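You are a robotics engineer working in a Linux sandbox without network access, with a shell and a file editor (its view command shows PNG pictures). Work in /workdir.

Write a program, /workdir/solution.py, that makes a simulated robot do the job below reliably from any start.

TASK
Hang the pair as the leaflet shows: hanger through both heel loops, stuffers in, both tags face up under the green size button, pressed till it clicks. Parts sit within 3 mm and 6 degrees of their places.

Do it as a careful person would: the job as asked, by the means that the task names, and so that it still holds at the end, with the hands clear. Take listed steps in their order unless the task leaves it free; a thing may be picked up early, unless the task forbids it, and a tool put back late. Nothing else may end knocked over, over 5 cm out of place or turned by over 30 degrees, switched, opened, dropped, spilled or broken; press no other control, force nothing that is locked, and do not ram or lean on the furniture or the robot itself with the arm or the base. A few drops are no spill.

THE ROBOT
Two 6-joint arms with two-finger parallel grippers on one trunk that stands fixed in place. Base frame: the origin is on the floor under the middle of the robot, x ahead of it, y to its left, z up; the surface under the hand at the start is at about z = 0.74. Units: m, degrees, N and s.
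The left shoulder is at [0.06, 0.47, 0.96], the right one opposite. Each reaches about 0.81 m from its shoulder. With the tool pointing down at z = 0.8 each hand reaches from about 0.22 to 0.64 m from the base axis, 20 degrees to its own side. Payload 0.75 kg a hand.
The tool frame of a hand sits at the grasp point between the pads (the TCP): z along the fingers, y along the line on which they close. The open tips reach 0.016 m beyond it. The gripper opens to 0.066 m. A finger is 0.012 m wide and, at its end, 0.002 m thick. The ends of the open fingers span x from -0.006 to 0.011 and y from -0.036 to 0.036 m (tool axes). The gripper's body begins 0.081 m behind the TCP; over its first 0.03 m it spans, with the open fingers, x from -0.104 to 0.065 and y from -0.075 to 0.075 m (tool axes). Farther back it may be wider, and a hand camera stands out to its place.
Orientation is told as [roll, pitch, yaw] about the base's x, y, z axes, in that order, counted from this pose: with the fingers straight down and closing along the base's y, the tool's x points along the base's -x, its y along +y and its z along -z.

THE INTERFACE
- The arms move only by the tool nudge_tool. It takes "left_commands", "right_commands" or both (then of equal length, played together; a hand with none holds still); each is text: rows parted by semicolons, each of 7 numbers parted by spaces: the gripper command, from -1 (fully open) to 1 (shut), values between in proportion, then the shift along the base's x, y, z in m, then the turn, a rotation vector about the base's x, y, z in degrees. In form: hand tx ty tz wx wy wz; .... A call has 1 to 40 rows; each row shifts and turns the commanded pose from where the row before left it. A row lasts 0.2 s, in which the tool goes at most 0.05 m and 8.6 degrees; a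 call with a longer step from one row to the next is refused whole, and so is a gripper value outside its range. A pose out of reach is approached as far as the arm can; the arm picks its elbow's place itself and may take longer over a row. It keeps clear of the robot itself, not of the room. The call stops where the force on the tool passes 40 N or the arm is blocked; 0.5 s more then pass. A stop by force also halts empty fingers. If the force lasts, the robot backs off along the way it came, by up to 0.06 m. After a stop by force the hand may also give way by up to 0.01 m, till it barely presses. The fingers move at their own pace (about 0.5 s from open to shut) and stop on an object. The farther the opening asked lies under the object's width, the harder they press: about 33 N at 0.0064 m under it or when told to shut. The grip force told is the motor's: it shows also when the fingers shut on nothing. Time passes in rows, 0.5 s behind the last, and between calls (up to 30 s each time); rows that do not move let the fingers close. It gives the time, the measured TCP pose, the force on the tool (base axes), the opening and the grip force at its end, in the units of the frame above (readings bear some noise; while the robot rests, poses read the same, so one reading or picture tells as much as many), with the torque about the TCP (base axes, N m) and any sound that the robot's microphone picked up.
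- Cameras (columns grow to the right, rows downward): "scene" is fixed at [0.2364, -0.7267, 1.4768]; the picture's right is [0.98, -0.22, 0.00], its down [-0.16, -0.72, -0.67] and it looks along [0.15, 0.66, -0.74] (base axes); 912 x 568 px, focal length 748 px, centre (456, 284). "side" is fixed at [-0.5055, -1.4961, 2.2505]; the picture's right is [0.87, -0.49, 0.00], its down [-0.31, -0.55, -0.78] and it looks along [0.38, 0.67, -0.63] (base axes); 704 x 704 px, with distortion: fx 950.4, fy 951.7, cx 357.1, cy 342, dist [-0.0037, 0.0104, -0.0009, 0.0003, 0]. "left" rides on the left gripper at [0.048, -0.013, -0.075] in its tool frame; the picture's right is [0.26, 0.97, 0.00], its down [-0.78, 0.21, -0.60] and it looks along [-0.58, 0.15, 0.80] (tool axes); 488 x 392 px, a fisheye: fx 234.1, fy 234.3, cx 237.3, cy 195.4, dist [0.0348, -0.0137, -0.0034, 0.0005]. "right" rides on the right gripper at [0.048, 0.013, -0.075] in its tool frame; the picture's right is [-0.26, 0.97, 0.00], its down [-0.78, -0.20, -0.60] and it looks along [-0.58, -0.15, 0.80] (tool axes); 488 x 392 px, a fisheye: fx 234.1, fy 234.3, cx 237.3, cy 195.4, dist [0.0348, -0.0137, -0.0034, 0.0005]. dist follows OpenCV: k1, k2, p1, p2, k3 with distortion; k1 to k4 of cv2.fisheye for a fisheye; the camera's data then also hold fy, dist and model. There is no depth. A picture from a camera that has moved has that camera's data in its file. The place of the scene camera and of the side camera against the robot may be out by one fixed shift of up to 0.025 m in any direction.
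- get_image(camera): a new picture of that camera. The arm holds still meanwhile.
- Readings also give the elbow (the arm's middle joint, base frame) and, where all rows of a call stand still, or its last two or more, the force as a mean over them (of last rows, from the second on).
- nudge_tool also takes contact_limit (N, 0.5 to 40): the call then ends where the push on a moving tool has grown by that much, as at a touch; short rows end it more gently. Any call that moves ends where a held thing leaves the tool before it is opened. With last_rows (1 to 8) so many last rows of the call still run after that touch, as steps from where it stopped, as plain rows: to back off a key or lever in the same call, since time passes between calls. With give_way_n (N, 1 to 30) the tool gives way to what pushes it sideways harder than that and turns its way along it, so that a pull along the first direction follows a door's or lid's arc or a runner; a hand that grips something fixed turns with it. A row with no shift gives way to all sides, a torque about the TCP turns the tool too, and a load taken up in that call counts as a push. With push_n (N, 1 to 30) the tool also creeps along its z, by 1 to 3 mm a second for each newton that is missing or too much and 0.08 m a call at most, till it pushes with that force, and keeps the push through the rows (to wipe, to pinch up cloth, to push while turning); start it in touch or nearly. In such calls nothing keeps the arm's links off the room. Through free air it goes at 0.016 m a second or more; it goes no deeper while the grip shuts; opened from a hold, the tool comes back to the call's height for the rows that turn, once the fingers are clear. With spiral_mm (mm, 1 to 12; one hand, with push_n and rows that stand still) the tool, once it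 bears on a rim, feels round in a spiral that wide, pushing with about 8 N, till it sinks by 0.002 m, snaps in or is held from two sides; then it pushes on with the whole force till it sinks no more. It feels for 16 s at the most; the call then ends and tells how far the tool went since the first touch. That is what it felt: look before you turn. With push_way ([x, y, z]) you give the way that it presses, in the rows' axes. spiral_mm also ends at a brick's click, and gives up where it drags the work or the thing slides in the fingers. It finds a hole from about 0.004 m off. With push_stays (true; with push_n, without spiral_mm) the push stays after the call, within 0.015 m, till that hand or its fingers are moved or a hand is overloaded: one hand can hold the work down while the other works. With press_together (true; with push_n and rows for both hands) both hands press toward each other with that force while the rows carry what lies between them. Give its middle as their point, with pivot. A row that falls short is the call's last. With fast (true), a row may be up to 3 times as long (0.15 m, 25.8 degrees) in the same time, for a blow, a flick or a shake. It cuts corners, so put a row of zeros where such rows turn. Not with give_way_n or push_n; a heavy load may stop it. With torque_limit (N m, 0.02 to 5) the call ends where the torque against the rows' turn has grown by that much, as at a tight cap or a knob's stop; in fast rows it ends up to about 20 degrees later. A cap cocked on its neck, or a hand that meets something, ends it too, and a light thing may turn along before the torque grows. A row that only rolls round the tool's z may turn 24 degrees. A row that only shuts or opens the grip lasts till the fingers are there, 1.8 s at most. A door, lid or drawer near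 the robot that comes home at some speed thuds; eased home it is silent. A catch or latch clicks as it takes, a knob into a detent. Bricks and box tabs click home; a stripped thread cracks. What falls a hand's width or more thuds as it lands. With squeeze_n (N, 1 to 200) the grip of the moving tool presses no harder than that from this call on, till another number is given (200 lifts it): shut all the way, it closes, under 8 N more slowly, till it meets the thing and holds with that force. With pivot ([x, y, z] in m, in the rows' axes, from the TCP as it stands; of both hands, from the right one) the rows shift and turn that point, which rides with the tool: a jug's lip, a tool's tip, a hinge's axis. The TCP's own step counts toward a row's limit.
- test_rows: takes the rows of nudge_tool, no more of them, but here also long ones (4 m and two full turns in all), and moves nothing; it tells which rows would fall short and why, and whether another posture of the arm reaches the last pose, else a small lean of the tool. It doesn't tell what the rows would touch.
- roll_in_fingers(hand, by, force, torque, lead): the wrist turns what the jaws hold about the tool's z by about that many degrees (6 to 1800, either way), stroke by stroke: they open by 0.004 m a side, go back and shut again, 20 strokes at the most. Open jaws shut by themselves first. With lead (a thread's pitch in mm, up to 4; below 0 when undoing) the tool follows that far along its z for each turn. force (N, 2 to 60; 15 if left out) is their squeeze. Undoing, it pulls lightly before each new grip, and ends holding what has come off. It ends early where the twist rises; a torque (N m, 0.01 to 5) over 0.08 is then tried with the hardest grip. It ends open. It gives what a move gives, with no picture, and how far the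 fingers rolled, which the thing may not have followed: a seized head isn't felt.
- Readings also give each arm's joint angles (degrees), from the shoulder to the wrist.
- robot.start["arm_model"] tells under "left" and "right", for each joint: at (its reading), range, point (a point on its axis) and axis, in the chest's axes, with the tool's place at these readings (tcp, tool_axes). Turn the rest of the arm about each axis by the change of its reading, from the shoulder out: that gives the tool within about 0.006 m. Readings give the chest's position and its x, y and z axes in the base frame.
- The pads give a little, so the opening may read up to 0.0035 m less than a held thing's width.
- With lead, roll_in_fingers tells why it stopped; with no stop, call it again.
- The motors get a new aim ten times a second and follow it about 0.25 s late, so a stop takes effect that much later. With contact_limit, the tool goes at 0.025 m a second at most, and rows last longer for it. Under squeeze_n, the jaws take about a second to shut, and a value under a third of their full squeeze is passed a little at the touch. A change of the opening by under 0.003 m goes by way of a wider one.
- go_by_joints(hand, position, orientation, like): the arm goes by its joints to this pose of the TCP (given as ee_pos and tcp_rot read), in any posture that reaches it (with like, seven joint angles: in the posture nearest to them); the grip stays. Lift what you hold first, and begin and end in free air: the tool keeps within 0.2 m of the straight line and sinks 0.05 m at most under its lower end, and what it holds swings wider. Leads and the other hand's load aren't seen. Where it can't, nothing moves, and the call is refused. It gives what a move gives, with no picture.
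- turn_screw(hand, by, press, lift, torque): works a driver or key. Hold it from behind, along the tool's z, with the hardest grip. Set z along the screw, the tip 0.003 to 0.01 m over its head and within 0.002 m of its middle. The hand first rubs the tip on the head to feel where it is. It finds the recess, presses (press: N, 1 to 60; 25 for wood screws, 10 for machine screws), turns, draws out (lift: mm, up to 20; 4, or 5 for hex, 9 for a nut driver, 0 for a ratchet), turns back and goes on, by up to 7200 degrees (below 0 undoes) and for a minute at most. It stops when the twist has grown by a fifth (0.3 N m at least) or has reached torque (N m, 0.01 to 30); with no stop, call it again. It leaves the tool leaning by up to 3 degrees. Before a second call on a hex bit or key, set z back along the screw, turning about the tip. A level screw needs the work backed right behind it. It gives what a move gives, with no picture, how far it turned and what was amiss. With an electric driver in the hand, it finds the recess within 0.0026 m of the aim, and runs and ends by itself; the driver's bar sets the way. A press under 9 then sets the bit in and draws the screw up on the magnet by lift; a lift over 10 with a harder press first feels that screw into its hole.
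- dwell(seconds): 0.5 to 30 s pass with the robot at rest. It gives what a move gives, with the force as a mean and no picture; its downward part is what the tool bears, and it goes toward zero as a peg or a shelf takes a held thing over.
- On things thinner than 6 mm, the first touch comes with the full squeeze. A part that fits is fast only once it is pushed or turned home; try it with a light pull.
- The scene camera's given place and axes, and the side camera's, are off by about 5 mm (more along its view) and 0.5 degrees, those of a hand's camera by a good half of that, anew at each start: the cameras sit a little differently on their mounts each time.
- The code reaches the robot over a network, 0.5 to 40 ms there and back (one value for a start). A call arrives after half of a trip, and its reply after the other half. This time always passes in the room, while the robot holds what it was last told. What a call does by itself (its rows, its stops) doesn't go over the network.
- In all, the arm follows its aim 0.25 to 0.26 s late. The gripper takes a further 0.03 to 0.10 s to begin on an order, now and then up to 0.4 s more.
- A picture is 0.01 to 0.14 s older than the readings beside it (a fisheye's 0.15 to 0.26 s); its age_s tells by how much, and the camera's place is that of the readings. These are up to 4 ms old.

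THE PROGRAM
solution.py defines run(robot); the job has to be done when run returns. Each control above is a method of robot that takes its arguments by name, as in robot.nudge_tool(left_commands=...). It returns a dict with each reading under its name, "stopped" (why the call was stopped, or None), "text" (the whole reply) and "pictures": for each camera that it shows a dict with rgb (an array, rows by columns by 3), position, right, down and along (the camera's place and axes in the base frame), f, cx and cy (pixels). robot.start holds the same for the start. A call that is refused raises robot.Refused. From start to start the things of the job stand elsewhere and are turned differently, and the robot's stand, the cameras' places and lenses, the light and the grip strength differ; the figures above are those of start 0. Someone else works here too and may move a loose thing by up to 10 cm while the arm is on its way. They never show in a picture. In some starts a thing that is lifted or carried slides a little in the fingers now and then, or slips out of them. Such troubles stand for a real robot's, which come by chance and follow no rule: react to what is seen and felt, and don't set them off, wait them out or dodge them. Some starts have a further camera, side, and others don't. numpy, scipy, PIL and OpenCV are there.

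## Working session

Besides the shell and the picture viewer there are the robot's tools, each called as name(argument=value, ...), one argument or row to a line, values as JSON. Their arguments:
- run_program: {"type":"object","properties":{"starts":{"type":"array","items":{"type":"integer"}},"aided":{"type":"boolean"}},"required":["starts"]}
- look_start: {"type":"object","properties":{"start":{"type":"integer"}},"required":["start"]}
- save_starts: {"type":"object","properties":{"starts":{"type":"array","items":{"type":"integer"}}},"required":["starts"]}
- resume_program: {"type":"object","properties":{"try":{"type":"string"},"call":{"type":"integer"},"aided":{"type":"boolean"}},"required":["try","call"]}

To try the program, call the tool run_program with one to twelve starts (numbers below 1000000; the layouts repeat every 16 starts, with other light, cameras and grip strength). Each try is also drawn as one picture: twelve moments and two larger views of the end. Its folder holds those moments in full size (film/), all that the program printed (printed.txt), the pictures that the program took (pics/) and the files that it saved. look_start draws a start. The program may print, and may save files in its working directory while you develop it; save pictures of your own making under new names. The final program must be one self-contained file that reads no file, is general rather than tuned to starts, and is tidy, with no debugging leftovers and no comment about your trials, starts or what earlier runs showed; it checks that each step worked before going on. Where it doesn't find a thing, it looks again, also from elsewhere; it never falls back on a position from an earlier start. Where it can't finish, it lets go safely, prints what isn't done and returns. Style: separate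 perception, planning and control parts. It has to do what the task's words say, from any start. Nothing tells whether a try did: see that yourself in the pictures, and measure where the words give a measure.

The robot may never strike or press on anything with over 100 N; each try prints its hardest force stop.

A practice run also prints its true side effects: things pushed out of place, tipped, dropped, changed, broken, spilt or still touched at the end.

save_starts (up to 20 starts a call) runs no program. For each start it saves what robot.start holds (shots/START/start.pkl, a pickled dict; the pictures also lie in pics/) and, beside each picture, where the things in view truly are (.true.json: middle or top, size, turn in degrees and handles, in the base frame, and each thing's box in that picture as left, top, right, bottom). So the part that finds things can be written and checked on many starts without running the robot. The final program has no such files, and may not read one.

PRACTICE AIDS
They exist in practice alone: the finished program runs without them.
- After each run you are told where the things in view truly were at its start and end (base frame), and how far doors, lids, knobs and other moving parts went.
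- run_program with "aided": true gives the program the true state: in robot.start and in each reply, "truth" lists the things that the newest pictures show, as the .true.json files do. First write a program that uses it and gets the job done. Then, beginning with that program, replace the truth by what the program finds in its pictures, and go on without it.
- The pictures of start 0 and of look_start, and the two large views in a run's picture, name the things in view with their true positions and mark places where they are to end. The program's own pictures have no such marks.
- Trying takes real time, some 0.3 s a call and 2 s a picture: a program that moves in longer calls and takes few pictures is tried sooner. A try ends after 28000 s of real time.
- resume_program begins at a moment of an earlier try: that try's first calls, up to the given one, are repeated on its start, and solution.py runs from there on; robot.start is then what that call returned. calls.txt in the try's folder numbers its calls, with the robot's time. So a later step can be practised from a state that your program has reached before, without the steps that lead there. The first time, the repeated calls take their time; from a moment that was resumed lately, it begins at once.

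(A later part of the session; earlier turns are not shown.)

```bash
cd /workdir && wc -l src/* && cat src/80_job.py
```

```text
   135 src/00_head.py
    89 src/10_arm.py
   130 src/20_mesh.py
   186 src/25_parts.py
   326 src/30_camera.py
   196 src/40_belief.py
   116 src/45_detect.py
   258 src/50_eyes.py
   556 src/60_plan.py
   183 src/70_control.py
   361 src/80_job.py
  2536 total
# ======================================================================================
# Control: the job
# ======================================================================================

# How a kind is handled: the squeeze (N); the height over its place at which it is let go, and
# how much higher will do; how exactly it is led; the spot of it and the distance from there
# that count (all millimetres).
Handling = collections.namedtuple("Handling", "squeeze drop slack tolerance spot size")
HANDLING = {HANGER: Handling(25, 0.0, 2.0, 1.0, (0, 0, 0), 30), BUTTON: Handling(25, 0.0, 1.0, 1.0, (0, 0, 0), 20),
            STUFFER: Handling(12, 2.5, 2.0, 1.3, (0, 0, 15), 30),
            **dict.fromkeys(SHOES, Handling(25, 1.0, 1.0, 1.5, (40, 0, 55), 50)),
            **dict.fromkeys(TAGS, Handling(12, 0.5, 5.0, 1.0, (0, 0, 0), 25))}


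class Job:
    """Works through the leaflet, looking after every move."""

    MOST_TRIES, MOST_CORRECTIONS = 10, 2

    def __init__(self, robot):
        self.robot, self.scene = robot, Scene(robot.start)
        self.arms = {hand: Arm(robot, self.scene, hand) for hand in HANDS}
        self.fixed_cameras = [name for name in self.scene.cameras if name not in HANDS]
        self.steps = leaflet_steps()
        self.planner = Planner(self.scene, self.steps)
        self.grasp = self.origin = self.hand_origin = None

    # ---- looking ----

    def look(self, camera, *watched):
        picture = Picture(self.robot.get_image(camera=camera)["pictures"][camera])
        return self.scene.take_in(camera, picture, watched)

    def audit(self, camera, *watched):
        """Takes a picture.  A loose thing that seems gone from its place is checked with the fixed
        cameras, and looked for anew unless they show it there."""
        sightings = self.look(camera, *watched)
        doubted = [thing for thing, sighting in sightings.items() if self.planner.is_loose(thing)
                   and (sighting.refuted or thing in watched and not sighting.good and not sighting.hidden)]
        others = [other for other in self.fixed_cameras if other != camera]
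        for other in others:
            second = self.look(other) if doubted else {}
            doubted = [thing for thing in doubted if thing not in second or not second[thing].good]
        self.discover(doubted, others + [camera])
        return sightings

    def missing(self):
        return [thing for thing in self.scene.things if not thing.found and (thing.parent is None or thing.parent.found)]

    def discover(self, things, cameras):
        for thing in things:
            if self.scene.discover(thing, cameras) and thing.kind in SHOES:
                for camera in cameras:
                    self.weigh_side(camera, thing)

    def weigh_side(self, camera, shoe):
        if not any(step.thing for step in self.steps if step.kind in SHOES):
            self.scene.weigh_side(camera, shoe)

    def survey(self):
        cameras = self.fixed_cameras + list(HANDS)
        for camera in cameras:
            self.scene.take_in(camera, Picture(self.robot.start["pictures"][camera]))
        self.discover(self.missing(), cameras)
        for camera in cameras:
            self.scene.map_table(camera)
        for arm in self.arms.values():
            arm.hold_still()
        self.look_round()
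        for camera in self.fixed_cameras:
            self.scene.map_table(camera)

    def look_round(self):
        """Clears the fixed cameras' view and looks in their pictures for what is missing."""
        for arm in self.arms.values():
            self.park(arm)
        for camera in self.fixed_cameras:
            self.look(camera)
        self.discover(self.missing(), self.fixed_cameras)

    def search(self, thing):
        """Looks for a thing from ever more places, first where it was last seen."""
        last = thing.middle[:2]
        spots = [np.array([x, y]) for x in (0.3, 0.55) for y in (0.0, -0.3, 0.3, -0.55, 0.55)]
        self.look_round()
        thing.may_have_toppled = True
        for spot in [last] + sorted(spots, key=lambda spot: np.linalg.norm(spot - last)):
            arm = self.arms["left" if spot[1] > 0 else "right"]
            pose = lookout_pose(arm.tool, spot)
            if not thing.found and pose is not None and spot[0] > DECK_EDGE:
                self.give_way_to(arm)
                arm.travel(pose)
                self.look(arm.hand)
                self.discover(self.missing(), [arm.hand])
        if not thing.found:
            raise Setback("the %s is nowhere to be seen" % thing.name)

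    # ---- moving ----

    def is_parked(self, arm):
        return arm.distance_to(parking_pose(arm.tool)) < 0.04

    def park(self, arm):
        if not self.is_parked(arm):
            arm.travel(parking_pose(arm.tool))

    def give_way_to(self, arm):
        for other in self.arms.values():
            if other is not arm:
                self.park(other)

    def steer(self, arm, aim, tolerance, check, focus=ON_FINGERTIPS):
        """Moves and looks in turns until the tool is at the pose that aim() gives."""
        for patience in (1, 1.15, 1.3, 1.6, 2, 2.5):
            arm.reach(aim(), 0.8 * patience * tolerance, focus)
            check()
            if arm.distance_to(aim(), focus) < patience * tolerance:
                return
        raise Setback("the %s hand does not get to its place" % arm.hand)

    # ---- picking ----

    def pick(self, arm, thing, grasp):
        kind, planned = thing.kind, {other: other.pose for other in self.scene.things if other.found}
        seen = []

        def aim(height):
            return lambda: raised(thing.pose @ grasp.pose, height)

        def check():
            seen.append(self.audit(arm.hand, thing)[thing].good)
            for other, pose in planned.items():
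                distance, turn, tilt = Goal(None, pose).miss(other)
                if not other.found or distance > 0.02 or max(turn, tilt) > 15 * DEG:
                    raise Surprise("the %s has moved" % other.name)

        above = apply(thing.pose, kind.hull)[:, 2].max() - apply(thing.pose @ grasp.pose, FINGERTIP)[2]
        arm.grip = 1 - 2 * grasp.opening / FULL_GAP
        arm.travel(aim(above + 0.04)())
        thing.loosen(0.2 * thing.leeway() * (thing.parent is None))
        check()
        if not any(seen):
            arm.reach(aim(above + 0.02)(), 3 * MM)
            check()
        if not any(seen):
            self.find_fallen(arm, thing, thing.jolted())
            raise Setback("the hand's camera does not make out the %s" % thing.name)
        if kind in SHOES:
            self.weigh_side(arm.hand, thing)
            if thing.kind is not kind:
                raise Surprise("this is the other shoe")
        self.steer(arm, aim(min(above, 0.022) + 8 * MM), 1.8 * MM, check)
        self.steer(arm, aim(0), 1.2 * MM, check)
        if grasp.on_surface:
            arm.push_down(6)
        arm.shut(HANDLING[kind].squeeze)
        arm.held_gap = arm.tool.gap
        if abs(arm.tool.gap - grasp.width + 1.5 * MM) > 2.6 * MM + 0.08 * grasp.width:
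            arm.open_to(grasp.opening)
            raise Setback("the grip on the %s is amiss" % thing.name)
        self.grasp, self.origin, self.hand_origin = grasp, Goal(thing.parent, thing.local), arm.tool.pose
        thing.attach(arm.tool)
        thing.loosen(0.1 * thing.leeway())
        self.check_load(arm, thing)

    def check_load(self, arm, thing):
        """Measures how the part now sits in the fingers."""
        thing.loosen(0.003 * thing.leeway())
        seen = not arm.has_lost_its_load() and self.look(arm.hand, thing)[thing].good
        if not seen:
            arm.shut(HANDLING[thing.kind].squeeze)
        if arm.has_lost_its_load() or not (seen or self.scene.refind_load(arm.tool)):
            raise Slip("the %s has slipped" % thing.name)

    # ---- placing ----

    def bring(self, arm, thing, goal, check):
        """Leads a held part in by its approach and down to its place."""
        handling = HANDLING[thing.kind]
        focus = Focus(apply(thing.local, np.array(handling.spot) * MM), handling.size * MM)
        tolerance = (handling.tolerance if goal.base else 2.0) * MM

        def aim(shift):
            return lambda: goal.off(shift) @ inverse(thing.local)

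        shifts = goal.shifts_left(thing)
        if len(shifts) == len(goal.approach):
            arm.rise(0.025)
            check()
            arm.travel(aim(shifts[0])())
            check()
            slide, turn, tilt = Goal(arm.tool, inverse(self.grasp.pose)).miss(thing)
            if (slide > 4 * MM or max(turn, tilt) > 5 * DEG) and np.isinf(self.planner.placing_cost(thing, goal.track())).any():
                raise Slip("the %s sits too crooked in the fingers" % thing.name)
            shifts = shifts[1:]
        for shift in shifts:
            self.steer(arm, aim(shift), tolerance, check, focus)
        arm.reach(aim(handling.drop * MM * UP)(), 0.8 * tolerance, focus, tries=4, learn=False)
        check()

    def put(self, arm, thing, goal):
        """Brings a part to its place, anew until it sits well."""
        handling, presses = HANDLING[thing.kind], thing.kind is BUTTON and goal.base
        for allowed in np.array([1.3, 1.5, 1.8, 2.1, 2.5]) * MM * (1 if goal.base else 2):
            try:
                self.bring(arm, thing, goal, lambda: self.check_load(arm, thing))
                offset = goal.offset(thing) - handling.drop * MM * UP
                if presses:
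                    self.press(arm, thing, offset)
                elif np.linalg.norm(offset[:2]) < allowed and abs(offset[2]) < allowed + handling.slack * MM:
                    return
            except Slip:
                raise
            except Setback:
                arm.shut(handling.squeeze)
                self.check_load(arm, thing)
            if presses and self.scene.latched:
                return
        raise Setback("the %s does not go home" % thing.name)

    def press(self, arm, thing, offset):
        """Presses the button, if it sits on the stud, ever harder until it has clicked."""
        for force in range(8, 33, 6) if offset[2] < 10 * MM or self.scene.latched else ():
            arm.push_down(force)
            if self.scene.latched:
                break
        arm.push_down(0)
        self.check_load(arm, thing)

    def let_go(self, arm, thing, goal, opening):
        arm.open_to(opening)
        thing.settle(goal.base, goal.local)
        arm.rise(apply(thing.pose, thing.kind.hull)[:, 2].max() - apply(arm.tool.pose, FINGERTIP)[2] + 0.02)
        sighting = self.look(arm.hand, thing)[thing]
        if not sighting.good and not sighting.hidden:
            self.find_fallen(arm, thing, thing.jolted())

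    def carry_out(self, carry, step):
        arm, thing, goal = self.arms[carry.tool.hand], carry.thing, carry.goal
        self.give_way_to(arm)
        self.pick(arm, thing, carry.grasp)
        step.thing = None
        if thing.kind is BUTTON:
            self.scene.latched = False
        if goal.base and goal.base.kind is not JIG:
            goal.base.loosen(np.diag(sigmas((0.4, 0.4, 0.1), (0.1, 0.1, 1.2)) ** 2))
        self.put(arm, thing, goal)
        self.let_go(arm, thing, goal, carry.grasp.opening)

    # ---- setbacks ----

    def find_fallen(self, arm, thing, leads):
        """Looks for a part that has not stayed where it was, first at these leads."""
        self.scene.lose(thing)
        thing.leads, thing.may_have_toppled = leads, True
        cameras = [arm.hand] + self.fixed_cameras
        for camera in cameras:
            self.look(camera)
        self.discover([thing], cameras)

    def give_up_load(self, arm, thing, places):
        """Opens a hand that holds its part badly or not at all, and looks where that has gone."""
        leads = [(place.base, place.local) for place in places if np.linalg.norm(place.offset(thing)[:2]) < 0.04]
        leads += [(None, pose) for pose in self.planner.landings(thing)]
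        if not arm.has_lost_its_load():
            arm.open_to(min(FULL_GAP, arm.tool.gap + 0.012))
        self.scene.lose(thing)
        arm.rise(0.05)
        arm.open_to(0.05)
        self.find_fallen(arm, thing, leads)

    def unload(self, arm, thing, step):
        """Sets down what a hand still holds: where it is, if that is its place or where it came
        from; else on a free place; else with the hand back where it took hold."""
        arm.shut(HANDLING[thing.kind].squeeze)
        places = [step.goal(self.scene)] * (thing.kind is step.kind) + [self.origin]
        if arm.has_lost_its_load():
            return self.give_up_load(arm, thing, places)
        fast = thing.kind is BUTTON and self.scene.latched
        goal = next((place for place in places if fast or place.miss(thing)[0] < 5 * MM), None)
        if goal is None:
            goal = self.planner.resting_place(thing)
            if goal is None:
                arm.rise(0.025)
                arm.travel(raised(self.hand_origin, 0.04))
                arm.reach(raised(self.hand_origin, 3 * MM), 2 * MM, tries=2, learn=False)
                return self.give_up_load(arm, thing, places)
            self.bring(arm, thing, goal, lambda: self.look(arm.hand, thing))
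        self.let_go(arm, thing, goal, min(FULL_GAP, arm.tool.gap + 0.012))

    def recover(self, step):
        """Gets the hands empty and clear."""
        for arm in self.arms.values():
            for _ in range(4):
                try:
                    load = self.scene.load_of(arm.tool)
                    if load:
                        self.unload(arm, load, step)
                    if not self.is_parked(arm):
                        arm.rise(0.04)
                    break
                except Setback:
                    arm.hold_still()

    # ---- the steps ----

    def is_done(self, step, leniency=1):
        if step.thing is None or not step.thing.found:
            return False
        distance, turn, tilt = step.goal(self.scene).miss(step.thing)
        if step.kind is BUTTON:
            return self.scene.latched
        return distance < 2.7 * MM * leniency and max(turn, tilt) < 5 * DEG * leniency

    def advance(self, step):
        """Makes one carry toward a step."""
        self.audit("scene")
        for thing in [self.scene.one(JIG)] + self.planner.candidates(step):
            if not thing.found:
                self.search(thing)
        self.planner.take_stock()
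        if self.is_done(step):
            return
        carry = self.planner.next_carry(step)
        if carry is None:
            raise Setback("no hand can bring the %s" % step.kind.name)
        try:
            self.carry_out(carry, step)
        except Setback as setback:
            self.planner.failures += [] if isinstance(setback, Surprise) else [carry]
            raise

    def work(self):
        """Always turns to the first step that is not done, until none is left or one will not go.
        A part that stays a little off after a few corrections is left so."""
        tries, corrections = collections.Counter(), collections.Counter()
        while True:
            self.planner.take_stock()
            step = next((step for step in self.steps
                         if not self.is_done(step, 1 if corrections[step] < self.MOST_CORRECTIONS else 2.5)), None)
            if step is None or tries[step] == self.MOST_TRIES:
                return
            tries[step] += 1
            corrections[step] += self.is_done(step, 2.5)
            try:
                self.advance(step)
            except Setback:
                self.recover(step)

    def do(self):
        for stage in (self.survey, self.work, self.look_round):
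            try:
                stage()
            except Setback:
                self.recover(self.steps[0])
        undone = [step.kind.name for step in self.steps if not self.is_done(step)]
        print("Not done: " + ", ".join(undone) if undone else "The pair is hung.")


def run(robot):
    Job(robot).do()
```

```bash
cd /workdir && cat dev/lg.sh dev/sm.sh && dev/lg.sh 020_start15 255 420 | cut -c1-220 | head -150
```

```text
#!/bin/bash
# lg.sh run t0 t1
awk -v a=$2 -v b=$3 '$1+0>=a && $1+0<=b' /workdir/runs/$1/log.txt | sed 's/ dq .* el / el /; s/  */ /g; s/\[ /[/g' | cut -c1-${W:-170}
#!/bin/bash
for d in "$@"; do echo "== $d"; grep -E "SETBACK|PLACED|CARRY|EXC|BRING|UNLOAD|brought|REFIND|END|TEXT|GOREF|GOSTOP|FALLEN" /workdir/runs/$d/log.txt | cut -c1-${W:-160} | head -${N:-60}; done
 259.5 mv r n33 100.4mm err [-0.4 0.7 4.4] [0.1 -0.2 0. ] el 59 F [-9.3, -6.6, -3.2]
 259.5 pic 42 call 116 right 0.2s lef:0.44/260/2 res:-0.30/3/0! *gre:0.49/69/0
 262.1 mv r n6 36.1mm err [-0.3 0. 0.5] [-0.2 -0.1 0.2] el 59 F [9.6, 8.9, -2.7]
 262.1 pic 43 call 118 right 0.1s lef:0.22/148/2! *gre:0.48/84/1
 262.1 steered [-0.15 0.31 -0.11] [-0.33 -0.1 -0.45]
 263.9 mv r n3 16.4mm err [0.7 0.4 1. ] [0. -0.1 0. ] el 59 F [6.0, 4.8, -1.8]
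 263.9 pic 44 call 120 right 0.1s lef:0.21/118/4! *gre:0.34/91/1
 265.1 mv r n1 1.5mm err [-0.2 0.7 0.3] [0.1 -0. 0.1] el 59 F [11.7, 9.4, -2.9]
 265.1 pic 45 call 122 right 0.1s lef:0.20/120/2! *gre:0.33/91/0
 265.1 steered [-0.15 0.99 0.69] [-0.19 0.15 -0.57]
 266.7 shut 25 gap 18.2 22.2
 266.7 pic 46 call 124 right 0.1s *gre:0.41/53/3 lef:0.22/125/0!
 266.7 in hand [0.09 0.09 0.52] [-0.57 0.12 -0.5 ] gap 18.2
 268.7 mv r n3 25.0mm err [-0.4 -1.1 -1.3] [-0. -0.2 0.1] el 60 F [9.8, 8.0, -3.2]
 268.7 pic 47 call 126 right 0.1s *gre:0.50/52/0 lef:0.34/164/1
 268.7 in hand [0.01 0.1 0.56] [-0.74 -0.16 -0.41] gap 18.2
 276.3 mv r n27 313.7mm err [-0.9 -0.1 0.8] [0. 0.1 0.1] el 102 F [3.0, 1.6, -1.6]
 276.3 pic 48 call 129 right 0.1s *gre:0.36/52/0 rig:0.30/114/0 jig:0.38/17/0 lef:0.26/47/0!
 276.3 in hand [0.02 0.09 0.67] [-0.87 -0.08 -0.49] gap 18.2
 278.2 mv r n3 17.4mm err [-2.4 -1.2 -0.9] [0.1 0.5 -0.1] el 102 F [-5.5, -1.5, -2.1]
 279.3 mv r n1 2.9mm err [0.4 -0.5 0.4] [0.2 -0.1 0.1] el 102 F [5.6, -1.3, -2.1]
 279.3 pic 49 call 132 right 0.1s *gre:0.52/53/0 rig:0.36/64/1 lef:0.22/35/0!
 279.3 in hand [-0.16 0.07 1.15] [-0.79 0.06 -0.24] gap 18.2
 279.3 steered [-0.13 -0.37 0.44] [0.18 -0.21 -0.31]
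 280.6 mv r n1 4.5mm err [-0.1 0.1 0.4] [-0.1 -0. 0. ] el 102 F [0.6, -1.7, -2.0]
 280.6 pic 50 call 134 right 0.1s *gre:0.46/52/0 rig:0.43/42/1 lef:0.21/29/0!
 280.6 in hand [-0.07 0.04 0.98] [-0.86 0.19 0.25] gap 18.2
 280.6 brought green button 0.7 mm 0.0 0.0 deg [-0.07 -0.1 0.72] el 102
 283.3 mv r n3 26.1mm err [0.5 -0.4 -0.1] [-0.1 -0.3 -0.1] el 103 F [1.7, -2.0, -1.6]
 283.3 pic 51 call 137 right 0.2s rig:0.37/161/1 jig:-0.24/5/0! *gre:0.59/78/1
 283.3 PLACED green button 0.5 mm 0.0 0.1 deg [0.36 0.06 0.34]
 283.3 pic 52 call 138 scene 0.2s lef:0.62/52/0 stu:0.35/27/0 stu:0.29/15/0 red:0.40/18/0
 283.3 CARRY right shoe right final tip [64. 0. 48.] lean 21b roll -5 cost 4.5 from [548. -181. 740.] -79 to [493. -97. 740.] -0 call 138
 297.5 mv r n17 178.9mm err [-0.1 -1.2 1.2] [0.2 0.3 -0.2] el 54 F [5.8, 3.8, -0.1]
 297.5 pic 53 call 141 right 0.2s lef:0.51/260/1 jig:0.47/164/3 han:0.52/141/3 res:0.31/33/0 stu:0.39/23/1 bar:0.47/46/1 *rig:0.58/260/5
 300.5 mv r n8 46.5mm err [0. -1.3 -0.4] [-0. 0.4 -0.2] el 56 F [-8.6, -6.2, -2.7]
 300.5 pic 54 call 143 right 0.2s lef:0.44/240/2 jig:0.48/122/1 han:0.51/67/0 stu:0.39/34/1 *rig:0.53/258/5
 300.5 steered [0.52 -1.65 -0.39] [0.04 0.88 0.09]
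 302.8 mv r n5 29.7mm err [0.4 -0.7 0.7] [-0. -0.1 0.1] el 58 F [8.2, 5.4, -0.7]
 302.8 pic 55 call 145 right 0.5s lef:0.30/147/2 jig:0.41/84/0 han:-0.19/9/0! stu:0.13/27/1! *rig:0.42/242/4
 302.8 steered [0.42 -0.53 0.47] [-0.2 0.13 0.26]
 304.6 shut 25 gap 55.2 22.5
 304.6 pic 56 call 147 right 0.5s *rig:0.40/216/1 lef:0.25/126/1! jig:0.42/71/0 han:-0.18/10/0! stu:0.15/31/1!
 304.6 in hand [-0.9 -0.03 0.49] [0.35 -0.12 0.78] gap 55.2
 306.9 mv r n3 25.0mm err [-1.2 -0.9 -1.2] [-0.2 0.1 0. ] el 57 F [8.1, 5.9, -2.8]
 306.9 pic 57 call 149 right 0.6s *rig:0.39/220/0 lef:0.39/205/4 jig:0.47/98/1 han:0.48/55/0 stu:0.32/37/0
 306.9 in hand [-0.91 -0.06 0.52] [0.31 -0.08 0.82] gap 55.2
 314.9 mv r n26 121.7mm err [-0.7 0.7 -2. ] [0. -0.1 -0.1] el 63 F [-1.2, -0.5, -2.1]
 314.9 pic 58 call 152 right 0.6s *rig:0.38/200/0 lef:0.65/123/1 han:0.70/131/3 jig:0.52/78/1 res:-0.17/11/0! stu:0.38/58/1
 314.9 in hand [-0.95 -0.08 0.43] [0.3 -0.09 0.85] gap 55.2
 318.5 mv r n9 50.5mm err [0.6 -0.4 -0.8] [-0.1 0.2 -0.1] el 66 F [-0.3, 0.6, -2.5]
 318.5 pic 59 call 154 right 0.6s *rig:0.41/219/1 lef:0.50/180/1 han:0.64/158/1 jig:0.31/160/2 res:-0.27/4/0! stu:0.22/96/1!
 318.5 in hand [-0.89 -0.13 0.38] [0.29 -0.01 0.98] gap 55.2
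 318.5 steered [0.69 -0.18 -0.87] [0.05 0.1 -0.08]
 321.2 mv r n5 26.9mm err [1.6 -0.2 0.4] [0.1 -0.2 -0.2] el 67 F [9.2, 5.3, -2.1]
 322.4 mv r n1 1.6mm err [1.5 0.5 2.6] [-0. -0.2 -0.1] el 67 F [2.7, 1.3, -1.8]
 323.5 mv r n1 3.0mm err [0.1 -0.5 0.2] [-0.3 -0. -0. ] el 67 F [-2.0, -2.2, -2.4]
 323.5 pic 60 call 158 right 0.7s *rig:0.39/221/1 lef:0.50/188/1 han:0.59/144/1 jig:0.37/146/2 stu:0.10/112/1!!
 323.5 in hand [-0.8 -0.17 0.4 ] [0.28 0.18 1.08] gap 55.2
 323.5 steered [0.13 -0.14 -0.14] [-0.55 0.14 -0.35]
 326.6 mv r n3 15.1mm err [4. -6.9 0.3] [-0.8 0.2 0.5] el 63 F [-12.3, -11.3, -2.3]
 328.8 mv r n2 7.9mm err [4.1 -6.8 -0.6] [-0.6 -0.1 0.3] el 63 F [-8.0, -8.1, -2.8]
 331.3 mv r n2 8.0mm err [5.2 -6. 1.4] [-0.7 -0.3 0.4] el 63 F [8.4, 6.3, -1.5]
 333.6 mv r n2 8.1mm err [4.6 -6.1 0.1] [-0.5 -0.4 0.4] el 64 F [6.4, 2.8, -0.1]
 335.9 mv r n2 7.7mm err [4.8 -6. 0.1] [-0.6 -0.4 0.4] el 63 F [10.7, 6.2, -0.8]
 338.1 mv r n2 7.7mm err [4.2 -6.2 0.1] [-0.5 -0.5 0.4] el 64 F [8.6, 2.6, -1.7]
 338.1 pic 61 call 171 right 0.7s *rig:0.36/223/7 lef:0.47/170/0 han:0.33/129/16 jig:0.31/204/6 stu:0.12/105/3!!
 338.1 in hand [-0.73 -0.19 0.39] [0.38 -0.56 1.01] gap 55.2
 341.1 mv r n2 7.1mm err [3.7 -5.7 -0.3] [-0.4 -0.2 0.3] el 64 F [2.5, -1.7, -1.3]
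 342.6 mv r n2 6.8mm err [3.9 -5.5 0.1] [-0.6 -0.2 0.1] el 64 F [7.2, -2.1, -0.1]
 344.9 mv r n2 6.8mm err [3.9 -5.5 0.2] [-0.5 -0.2 0.2] el 64 F [-4.6, -8.5, -2.5]
 347.1 mv r n2 6.8mm err [3.9 -5.6 0.7] [-0.5 -0.2 0.2] el 64 F [-5.1, -9.5, -2.7]
 349.4 mv r n2 6.9mm err [4. -5.4 0.7] [-0.5 -0.2 0.3] el 64 F [-7.5, -12.4, -1.4]
 351.6 mv r n2 6.8mm err [3.8 -5.5 0.9] [-0.5 -0.2 0.2] el 64 F [-0.1, -7.3, -2.0]
 351.6 pic 62 call 183 right 0.7s *rig:0.35/225/9 lef:0.47/166/1 han:0.31/131/10 jig:0.33/212/7 stu:0.10/105/4!!
 351.6 in hand [-0.79 -0.2 0.43] [0.51 -1.36 0.88] gap 55.2
 354.5 mv r n2 6.7mm err [4. -5.2 0.3] [-0.3 -0.3 0.1] el 65 F [13.0, 3.4, -0.6]
 356.1 mv r n2 6.6mm err [3.8 -5.2 0.4] [-0.4 -0.2 0.1] el 65 F [5.5, -5.8, -1.4]
 358.3 mv r n2 6.4mm err [3.9 -5.3 0.5] [-0.4 -0.1 0.1] el 65 F [11.2, 3.3, 0.0]
 360.5 mv r n2 6.6mm err [3.9 -5. 0.1] [-0.3 -0.3 0.2] el 65 F [12.8, 3.3, -0.1]
 362.1 mv r n2 6.3mm err [3.7 -5.1 0.3] [-0.3 -0.2 0.1] el 65 F [-3.4, -12.5, -1.9]
 364.3 mv r n2 6.3mm err [3.5 -5.4 1.1] [-0.6 0.1 -0.2] el 65 F [11.3, 1.2, 0.4]
 364.3 pic 63 call 194 right 0.7s *rig:0.40/224/0 lef:0.47/165/1 han:0.33/126/6 jig:0.35/210/9 stu:0.11/105/5!!
 364.3 in hand [-0.86 -0.27 0.48] [0.95 -3.34 0.33] gap 55.2
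 367.2 mv r n2 7.1mm err [4.6 -5.2 0.1] [0.1 -0.2 -0.2] el 67 F [11.1, 2.8, -0.1]
 368.8 mv r n2 7.0mm err [3.7 -5.6 0.5] [-0.3 -0.1 -0.3] el 67 F [1.6, -10.0, -1.2]
 371.0 mv r n2 6.7mm err [4.3 -5.5 0.3] [-0.4 -0.1 -0.2] el 66 F [15.1, 4.5, 1.8]
 372.5 mv r n2 6.9mm err [3.8 -5.4 0.7] [-0.4 0. -0.3] el 66 F [-7.8, -18.5, -1.6]
 374.1 mv r n2 6.6mm err [3.3 -5.2 0.7] [-0.1 -0.2 -0.2] el 67 F [8.6, -4.7, -1.1]
 375.6 mv r n2 6.2mm err [3.4 -5.2 0.6] [-0.1 -0.2 -0.2] el 67 F [-4.8, -16.0, 0.3]
 375.6 pic 64 call 203 right 0.7s *rig:0.41/215/1 lef:0.50/162/1 han:0.30/104/9 jig:0.38/203/4 stu:0.14/77/6!
 375.6 in hand [-1.04 -0.28 0.59] [1.48 -6.37 -0.6 ] gap 55.1
 378.5 mv r n2 7.4mm err [4.4 -5.8 -0. ] [-0.3 -0.2 0.1] el 69 F [-4.5, -11.7, -0.1]
 380.1 mv r n2 7.3mm err [3.6 -5.9 0.3] [-0.6 0. -0.2] el 69 F [3.8, -8.9, -0.3]
 381.7 mv r n2 6.9mm err [3.8 -5.8 0.5] [-0.6 -0.1 -0.1] el 69 F [8.3, -3.9, 0.5]
 383.9 mv r n2 7.0mm err [3.7 -5.9 -0.2] [-0.3 -0.1 0.1] el 70 F [-3.3, -11.7, -0.3]
 386.1 mv r n2 7.0mm err [3.9 -6.1 -0.2] [-0.5 -0.1 0. ] el 69 F [-4.7, -12.3, -1.2]
 388.4 mv r n2 7.3mm err [4. -6. -0.2] [-0.4 -0.1 0.1] el 69 F [-3.6, -11.6, 0.1]
 388.4 pic 65 call 214 right 0.7s *rig:0.40/216/0 lef:0.50/156/1 han:0.28/74/7 jig:0.37/213/4 stu:0.18/59/3!
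 388.4 in hand [-1.45 -0.44 0.53] [2.56 -8.11 -0.29] gap 55.1
 391.4 mv r n2 7.7mm err [4.3 -6.4 0.2] [0.1 0.5 -0.4] el 70 F [0.7, -6.7, 0.6]
 393.6 mv r n2 7.7mm err [4.1 -6.5 -0. ] [-0.1 0.1 -0.3] el 70 F [-1.7, -8.7, -0.2]
 395.8 mv r n2 7.7mm err [4.4 -6.3 -0.1] [-0.1 0.1 -0.3] el 70 F [-6.1, -13.9, -0.8]
 398.1 mv r n2 7.7mm err [4.3 -6.3 -0. ] [-0.1 0.2 -0.4] el 70 F [-5.5, -12.9, -1.2]
 400.4 mv r n2 7.7mm err [4.2 -6.2 -0.1] [-0.1 0.1 -0.4] el 70 F [-4.3, -13.0, 0.1]
 402.7 mv r n2 7.5mm err [3.9 -6.5 0.6] [-0.2 0.3 -0.7] el 69 F [3.8, -3.9, 0.6]
 402.7 pic 66 call 227 right 0.6s *rig:0.39/221/12 lef:0.51/148/1 han:0.33/91/11 jig:0.36/210/3 stu:0.18/57/2!
 402.7 in hand [-1.81 -0.46 0.54] [2.99 -9.01 -0.53] gap 55.1
 402.7 steered [3.75 -7.17 0.49] [0.1 1.15 -0.27]
 402.7 BRINGFAIL the right hand does not get to its place
 404.2 shut 25 gap 55.1 22.7
 404.2 pic 67 call 229 right 0.6s *rig:0.40/216/4 lef:0.48/145/1 han:0.31/94/9 jig:0.37/210/4 stu:0.16/56/2!
 404.2 in hand [-1.95 -0.5 0.53] [3.2 -9.45 -0.53] gap 55.1
 407.2 mv r n3 25.0mm err [-9.5 9.9 -8.3] [1.2 1.1 -0.8] el 69 F [-2.9, -2.5, -2.1]
 407.2 pic 68 call 232 right 0.8s *rig:0.36/216/4 lef:0.51/145/3 han:0.16/147/6!! jig:-0.01/166/1!! stu:0.30/64/3
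 407.2 in hand [-4.45 -1.31 0.72] [5.38 -16.96 0.1 ] gap 55.1
 412.6 mv r n13 63.8mm err [-15.8 20.7 -1.1] [2.5 0.9 0.1] el 75 F [-2.7, -1.9, -2.8]
 412.6 pic 69 call 235 right 0.7s *rig:0.34/211/1 lef:0.60/82/2 han:-0.03/137/0!! jig:0.34/161/18 stu:0.14/63/13!
 412.6 in hand [-2.95 -1.02 0.49] [4.86 -13.41 0.43] gap 54.8
 412.6 BRINGFAIL the right shoe sits too crooked in the fingers
 412.6 SETBACK right shoe : the right shoe sits too crooked in the fingers
 412.6 UNLOAD right shoe
 414.2 shut 25 gap 54.8 21.5
 417.1 mv r n3 25.0mm err [-13.7 17.1 -4.5] [2.2 1. 0.1] el 73 F [-0.3, -0.2, -1.8]
 417.1 pic 70 call 239 right 0.8s *rig:0.34/211/1 lef:0.54/57/3 han:0.04/14/0! jig:0.49/107/2 stu:0.45/27/1
 417.1 in hand [-3.06 -1.06 0.38] [4.91 -13.48 0.56] gap 54.8
```

```bash
cd /workdir && cat dev/cmp.py && cd dev && python cmp.py 020_start15 53 57 59 60 61 62 2>&1 | cut -c1-200
```

```text
from tl import *
def restore(run,i,when='after'):
    d=pickle.load(open(f'/workdir/runs/{run}/st/{i:03d}.pkl','rb')); st=d[when]
    n=int(run.split('start')[1].split('_')[0])
    base=shot(n%16); base=dict(base); P=dict(base['pictures'])
    if 'side' in st['cams'] and 'side' not in P: P['side']=P['scene']
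    base['pictures']={c:P[c] for c in ['left','right']+[c for c in st['cams'] if c not in HANDS]}
    sc=Scene(base); K={k.name:k for k in [v for v in S.__dict__.values() if isinstance(v,Kind)]+OTHER_BUTTONS}
    fr=sc.belief.frames
    for f,x in zip(fr,st['frames']):
        for k,v in x.items():
            if k=='parent': f.parent=None if v is None else fr[v]
            elif k=='kind':
                if v: f.kind=K[v]
            else: setattr(f,k,v)
    sc.belief.covariance=st['cov'].copy()
    for k in ('bare','strange'):
        a=getattr(sc.table,k); setattr(sc.table,k,np.unpackbits(st[k])[:a.size].reshape(a.shape).astype(bool))
    data=dict(d['data']); data['rgb']=cv2.imdecode(data['rgb'],1); pic=Picture(data); sc.pictures[d['camera']]=pic
    return sc,d,pic
def overlay(sc,cam,scale=2,things=None):
    pic=sc.pictures[cam]; im=cv2.resize(pic.rgb,None,fx=scale,fy=scale,interpolation=cv2.INTER_CUBIC)
    for t in things or sc.things:
        if not t.found: continue
        v=sc.view(cam,[t]); P=inverse(sc.cameras[cam].pose)@t.pose
        try: o=v.outline(t.kind.mesh,P)
        except Exception as e: continue
        if not len(o): continue
        o.scan(4); r,wt=o.matches(P,1.3)
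        for p,w in zip((o.pixels+.5)*scale-.5,wt): cv2.circle(im,(int(p[0]*16),int(p[1]*16)),16,(255,255,0) if w>0.3 else (255,0,0),-1,cv2.LINE_AA,4)
    return im
if __name__=='__main__':
    run=sys.argv[1]
    if sys.argv[2]=='v':
        ims=[]
        for i in sys.argv[3:]:
            raw=i.endswith('r'); sc,d,pic=restore(run,int(i.rstrip('r')))
            s=2 if d['camera'] in HANDS else 1.07 if d['camera']=='scene' else 1.1
            im=cv2.resize(pic.rgb,None,fx=s,fy=s,interpolation=cv2.INTER_CUBIC) if raw else overlay(sc,d['camera'],s)
            c=np.zeros((784,976,3),np.uint8); c[:im.shape[0],:im.shape[1]]=im[:784,:976]; cv2.putText(c,i,(5,25),0,.9,(255,255,255),2); ims.append(c)
        if len(ims)>1 and len(ims)%2: ims.append(0*ims[0])
        im=ims[0] if len(ims)==1 else np.vstack([np.hstack(ims[k:k+2]) for k in range(0,len(ims),2)])
        cv2.imwrite('/workdir/v/o.png',im[...,::-1]); sys.exit()
    for i in sys.argv[2:]:
        sc,d,pic=restore(run,int(i)); T=d['truth']
        if isinstance(T,dict): T=T['things']
        print('pic',i,d['camera'],'jig',np.round(sc.one(JIG).pose[:3,3]/MM,1),'%.1f'%(yaw_of(sc.one(JIG).pose)/DEG))
        for t in sc.things:
            c=[x for x in T or [] if x['name']==NAME.get(t.name)]
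            if not c: continue
            m=apply(t.pose,[CEN.get(NAME[t.name],0)*MM,0,0]); x=min(c,key=lambda x:np.linalg.norm(np.array(x['centre'][:2])-m[:2]))
            if np.linalg.norm(np.array(x['centre'][:2])-m[:2])<.12: print('  %-12s est'%t.name,np.round(m/MM,1),'%.1f'%(yaw_of(t.pose)/DEG),'true',np.round(np.array(x['centre'][:2])/MM),x['foot_top_z'][0],x['yaw']+90)
pic 53 right jig [475.8 -53.6 739.9] -0.2
  rest         est [416.7 262.2 740. ] -11.8 true [421. 265.] 0.74 -11.0
  right shoe   est [ 563.  -260.9  739.5] -79.7 true [ 570. -256.] 0.74 -79.0
  left shoe    est [575.9 -11.1 740.1] 0.6 true [581.  -7.] 0.74 1.0
  hanger       est [450.3 -53.9 810.1] -0.4 true [456. -50.] 0.809 -1.0
  kraft tag    est [409.4 227.6 762.1] -11.8 true [414. 231.] 0.762 -11.0
  barcode tag  est [395.9 164.1 761.9] -11.9 true [401. 167.] 0.762 -11.0
  stuffer      est [ 438.9 -228.6  740.2] 149.4 true [ 446. -225.] 0.74 149.0
  stuffer      est [ 413.2 -158.9  740.1] 21.2 true [ 420. -155.] 0.74 28.0
  green button est [ 560.6 -389.8  740.4] -0.2 true [ 570. -385.] 0.74 269.0
pic 57 right jig [475.8 -53.7 740. ] -0.2
  rest         est [416.7 262.2 740. ] -11.8 true [421. 265.] 0.74 -11.0
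  right shoe   est [ 562.4 -261.   763.7] -80.6 true [ 569. -257.] 0.764 -79.0
  left shoe    est [575.9 -11.1 740. ] 0.5 true [581.  -7.] 0.74 1.0
  hanger       est [450.3 -54.  810.1] -0.4 true [456. -50.] 0.809 -1.0
  barcode tag  est [396.  164.1 761.9] -11.9 true [401. 167.] 0.762 -11.0
  stuffer      est [ 439.  -228.4  740.2] 149.6 true [ 446. -225.] 0.74 149.0
  stuffer      est [ 413.3 -158.9  740.1] 21.2 true [ 420. -155.] 0.74 28.0
  green button est [ 560.6 -389.8  740.4] -0.2 true [ 570. -385.] 0.74 269.0
pic 59 right jig [475.6 -53.7 740. ] -0.2
  rest         est [416.6 262.2 740. ] -11.8 true [421. 265.] 0.74 -11.0
  right shoe   est [ 578.2 -127.3  769. ] -0.3 true [ 585. -123.] 0.768 1.0
  left shoe    est [575.7 -11.3 740.1] 0.5 true [581.  -7.] 0.74 1.0
  hanger       est [450.2 -54.  810. ] -0.4 true [456. -50.] 0.809 -1.0
  barcode tag  est [395.8 164.  761.9] -11.9 true [401. 167.] 0.762 -11.0
  stuffer      est [ 438.8 -228.5  740.2] 149.6 true [ 446. -225.] 0.74 149.0
  stuffer      est [ 413.1 -159.   740.1] 21.5 true [ 420. -155.] 0.74 28.0
  green button est [ 560.4 -389.8  740.4] -0.2 true [ 570. -385.] 0.74 269.0
  yellow button est [565.5 216.7 740. ] -0.6 true [570. 220.] 0.74 0.0
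  red button   est [606.3 276.5 740. ] -0.7 true [610. 280.] 0.74 0.0
pic 60 right jig [475.7 -53.7 740. ] -0.2
  rest         est [416.7 262.2 740. ] -11.8 true [421. 265.] 0.74 -11.0
  right shoe   est [ 574.6 -127.   742.2] -0.6 true [ 581. -122.] 0.74 1.0
  left shoe    est [575.7 -11.3 740.1] 0.5 true [581.  -7.] 0.74 1.0
  hanger       est [450.2 -54.  810. ] -0.4 true [456. -50.] 0.809 -1.0
  barcode tag  est [395.9 164.  761.9] -11.9 true [401. 167.] 0.762 -11.0
  stuffer      est [ 438.8 -228.5  740.2] 149.6 true [ 446. -225.] 0.74 149.0
  stuffer      est [ 413.1 -159.   740.1] 21.5 true [ 420. -155.] 0.74 28.0
  green button est [ 560.4 -389.8  740.4] -0.2 true [ 570. -385.] 0.74 269.0
  yellow button est [565.5 216.7 740. ] -0.6 true [570. 220.] 0.74 0.0
  red button   est [606.3 276.5 740. ] -0.7 true [610. 280.] 0.74 0.0
pic 61 right jig [475.7 -53.7 740. ] -0.2
  rest         est [416.7 262.2 740. ] -11.8 true [421. 265.] 0.74 -11.0
  right shoe   est [ 578.2 -117.8  743. ] 0.0 true [ 585. -113.] 0.738 2.0
  left shoe    est [575.8 -11.4 740. ] 0.5 true [581.  -7.] 0.74 1.0
  hanger       est [450.3 -54.  810. ] -0.4 true [456. -51.] 0.809 3.0
  barcode tag  est [395.9 164.1 761.9] -11.9 true [401. 167.] 0.762 -11.0
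  stuffer      est [ 438.9 -228.4  740.2] 149.6 true [ 446. -225.] 0.74 149.0
  stuffer      est [ 413.2 -159.   740.1] 21.5 true [ 420. -155.] 0.74 28.0
  green button est [ 560.5 -389.8  740.4] -0.2 true [ 570. -385.] 0.74 269.0
  yellow button est [565.5 216.7 740. ] -0.6 true [570. 220.] 0.74 0.0
  red button   est [606.3 276.6 740. ] -0.7 true [610. 280.] 0.74 0.0
pic 62 right jig [475.7 -53.7 740. ] -0.2
  rest         est [416.7 262.2 740. ] -11.8 true [421. 265.] 0.74 -11.0
  right shoe   est [ 577.9 -117.1  743.1] 0.2 true [ 585. -112.] 0.738 2.0
  left shoe    est [575.8 -11.5 740. ] 0.5 true [581.  -7.] 0.74 1.0
  hanger       est [450.3 -54.  809.9] -0.3 true [456. -51.] 0.809 4.0
  barcode tag  est [395.9 164.1 761.9] -11.9 true [401. 167.] 0.762 -11.0
  stuffer      est [ 438.9 -228.5  740.2] 149.6 true [ 446. -225.] 0.74 149.0
  stuffer      est [ 413.2 -159.   740.1] 21.5 true [ 420. -155.] 0.74 28.0
  green button est [ 560.5 -389.8  740.4] -0.2 true [ 570. -385.] 0.74 269.0
  yellow button est [565.5 216.8 740. ] -0.6 true [570. 220.] 0.74 0.0
  red button   est [606.3 276.6 740. ] -0.7 true [610. 280.] 0.74 0.0
```

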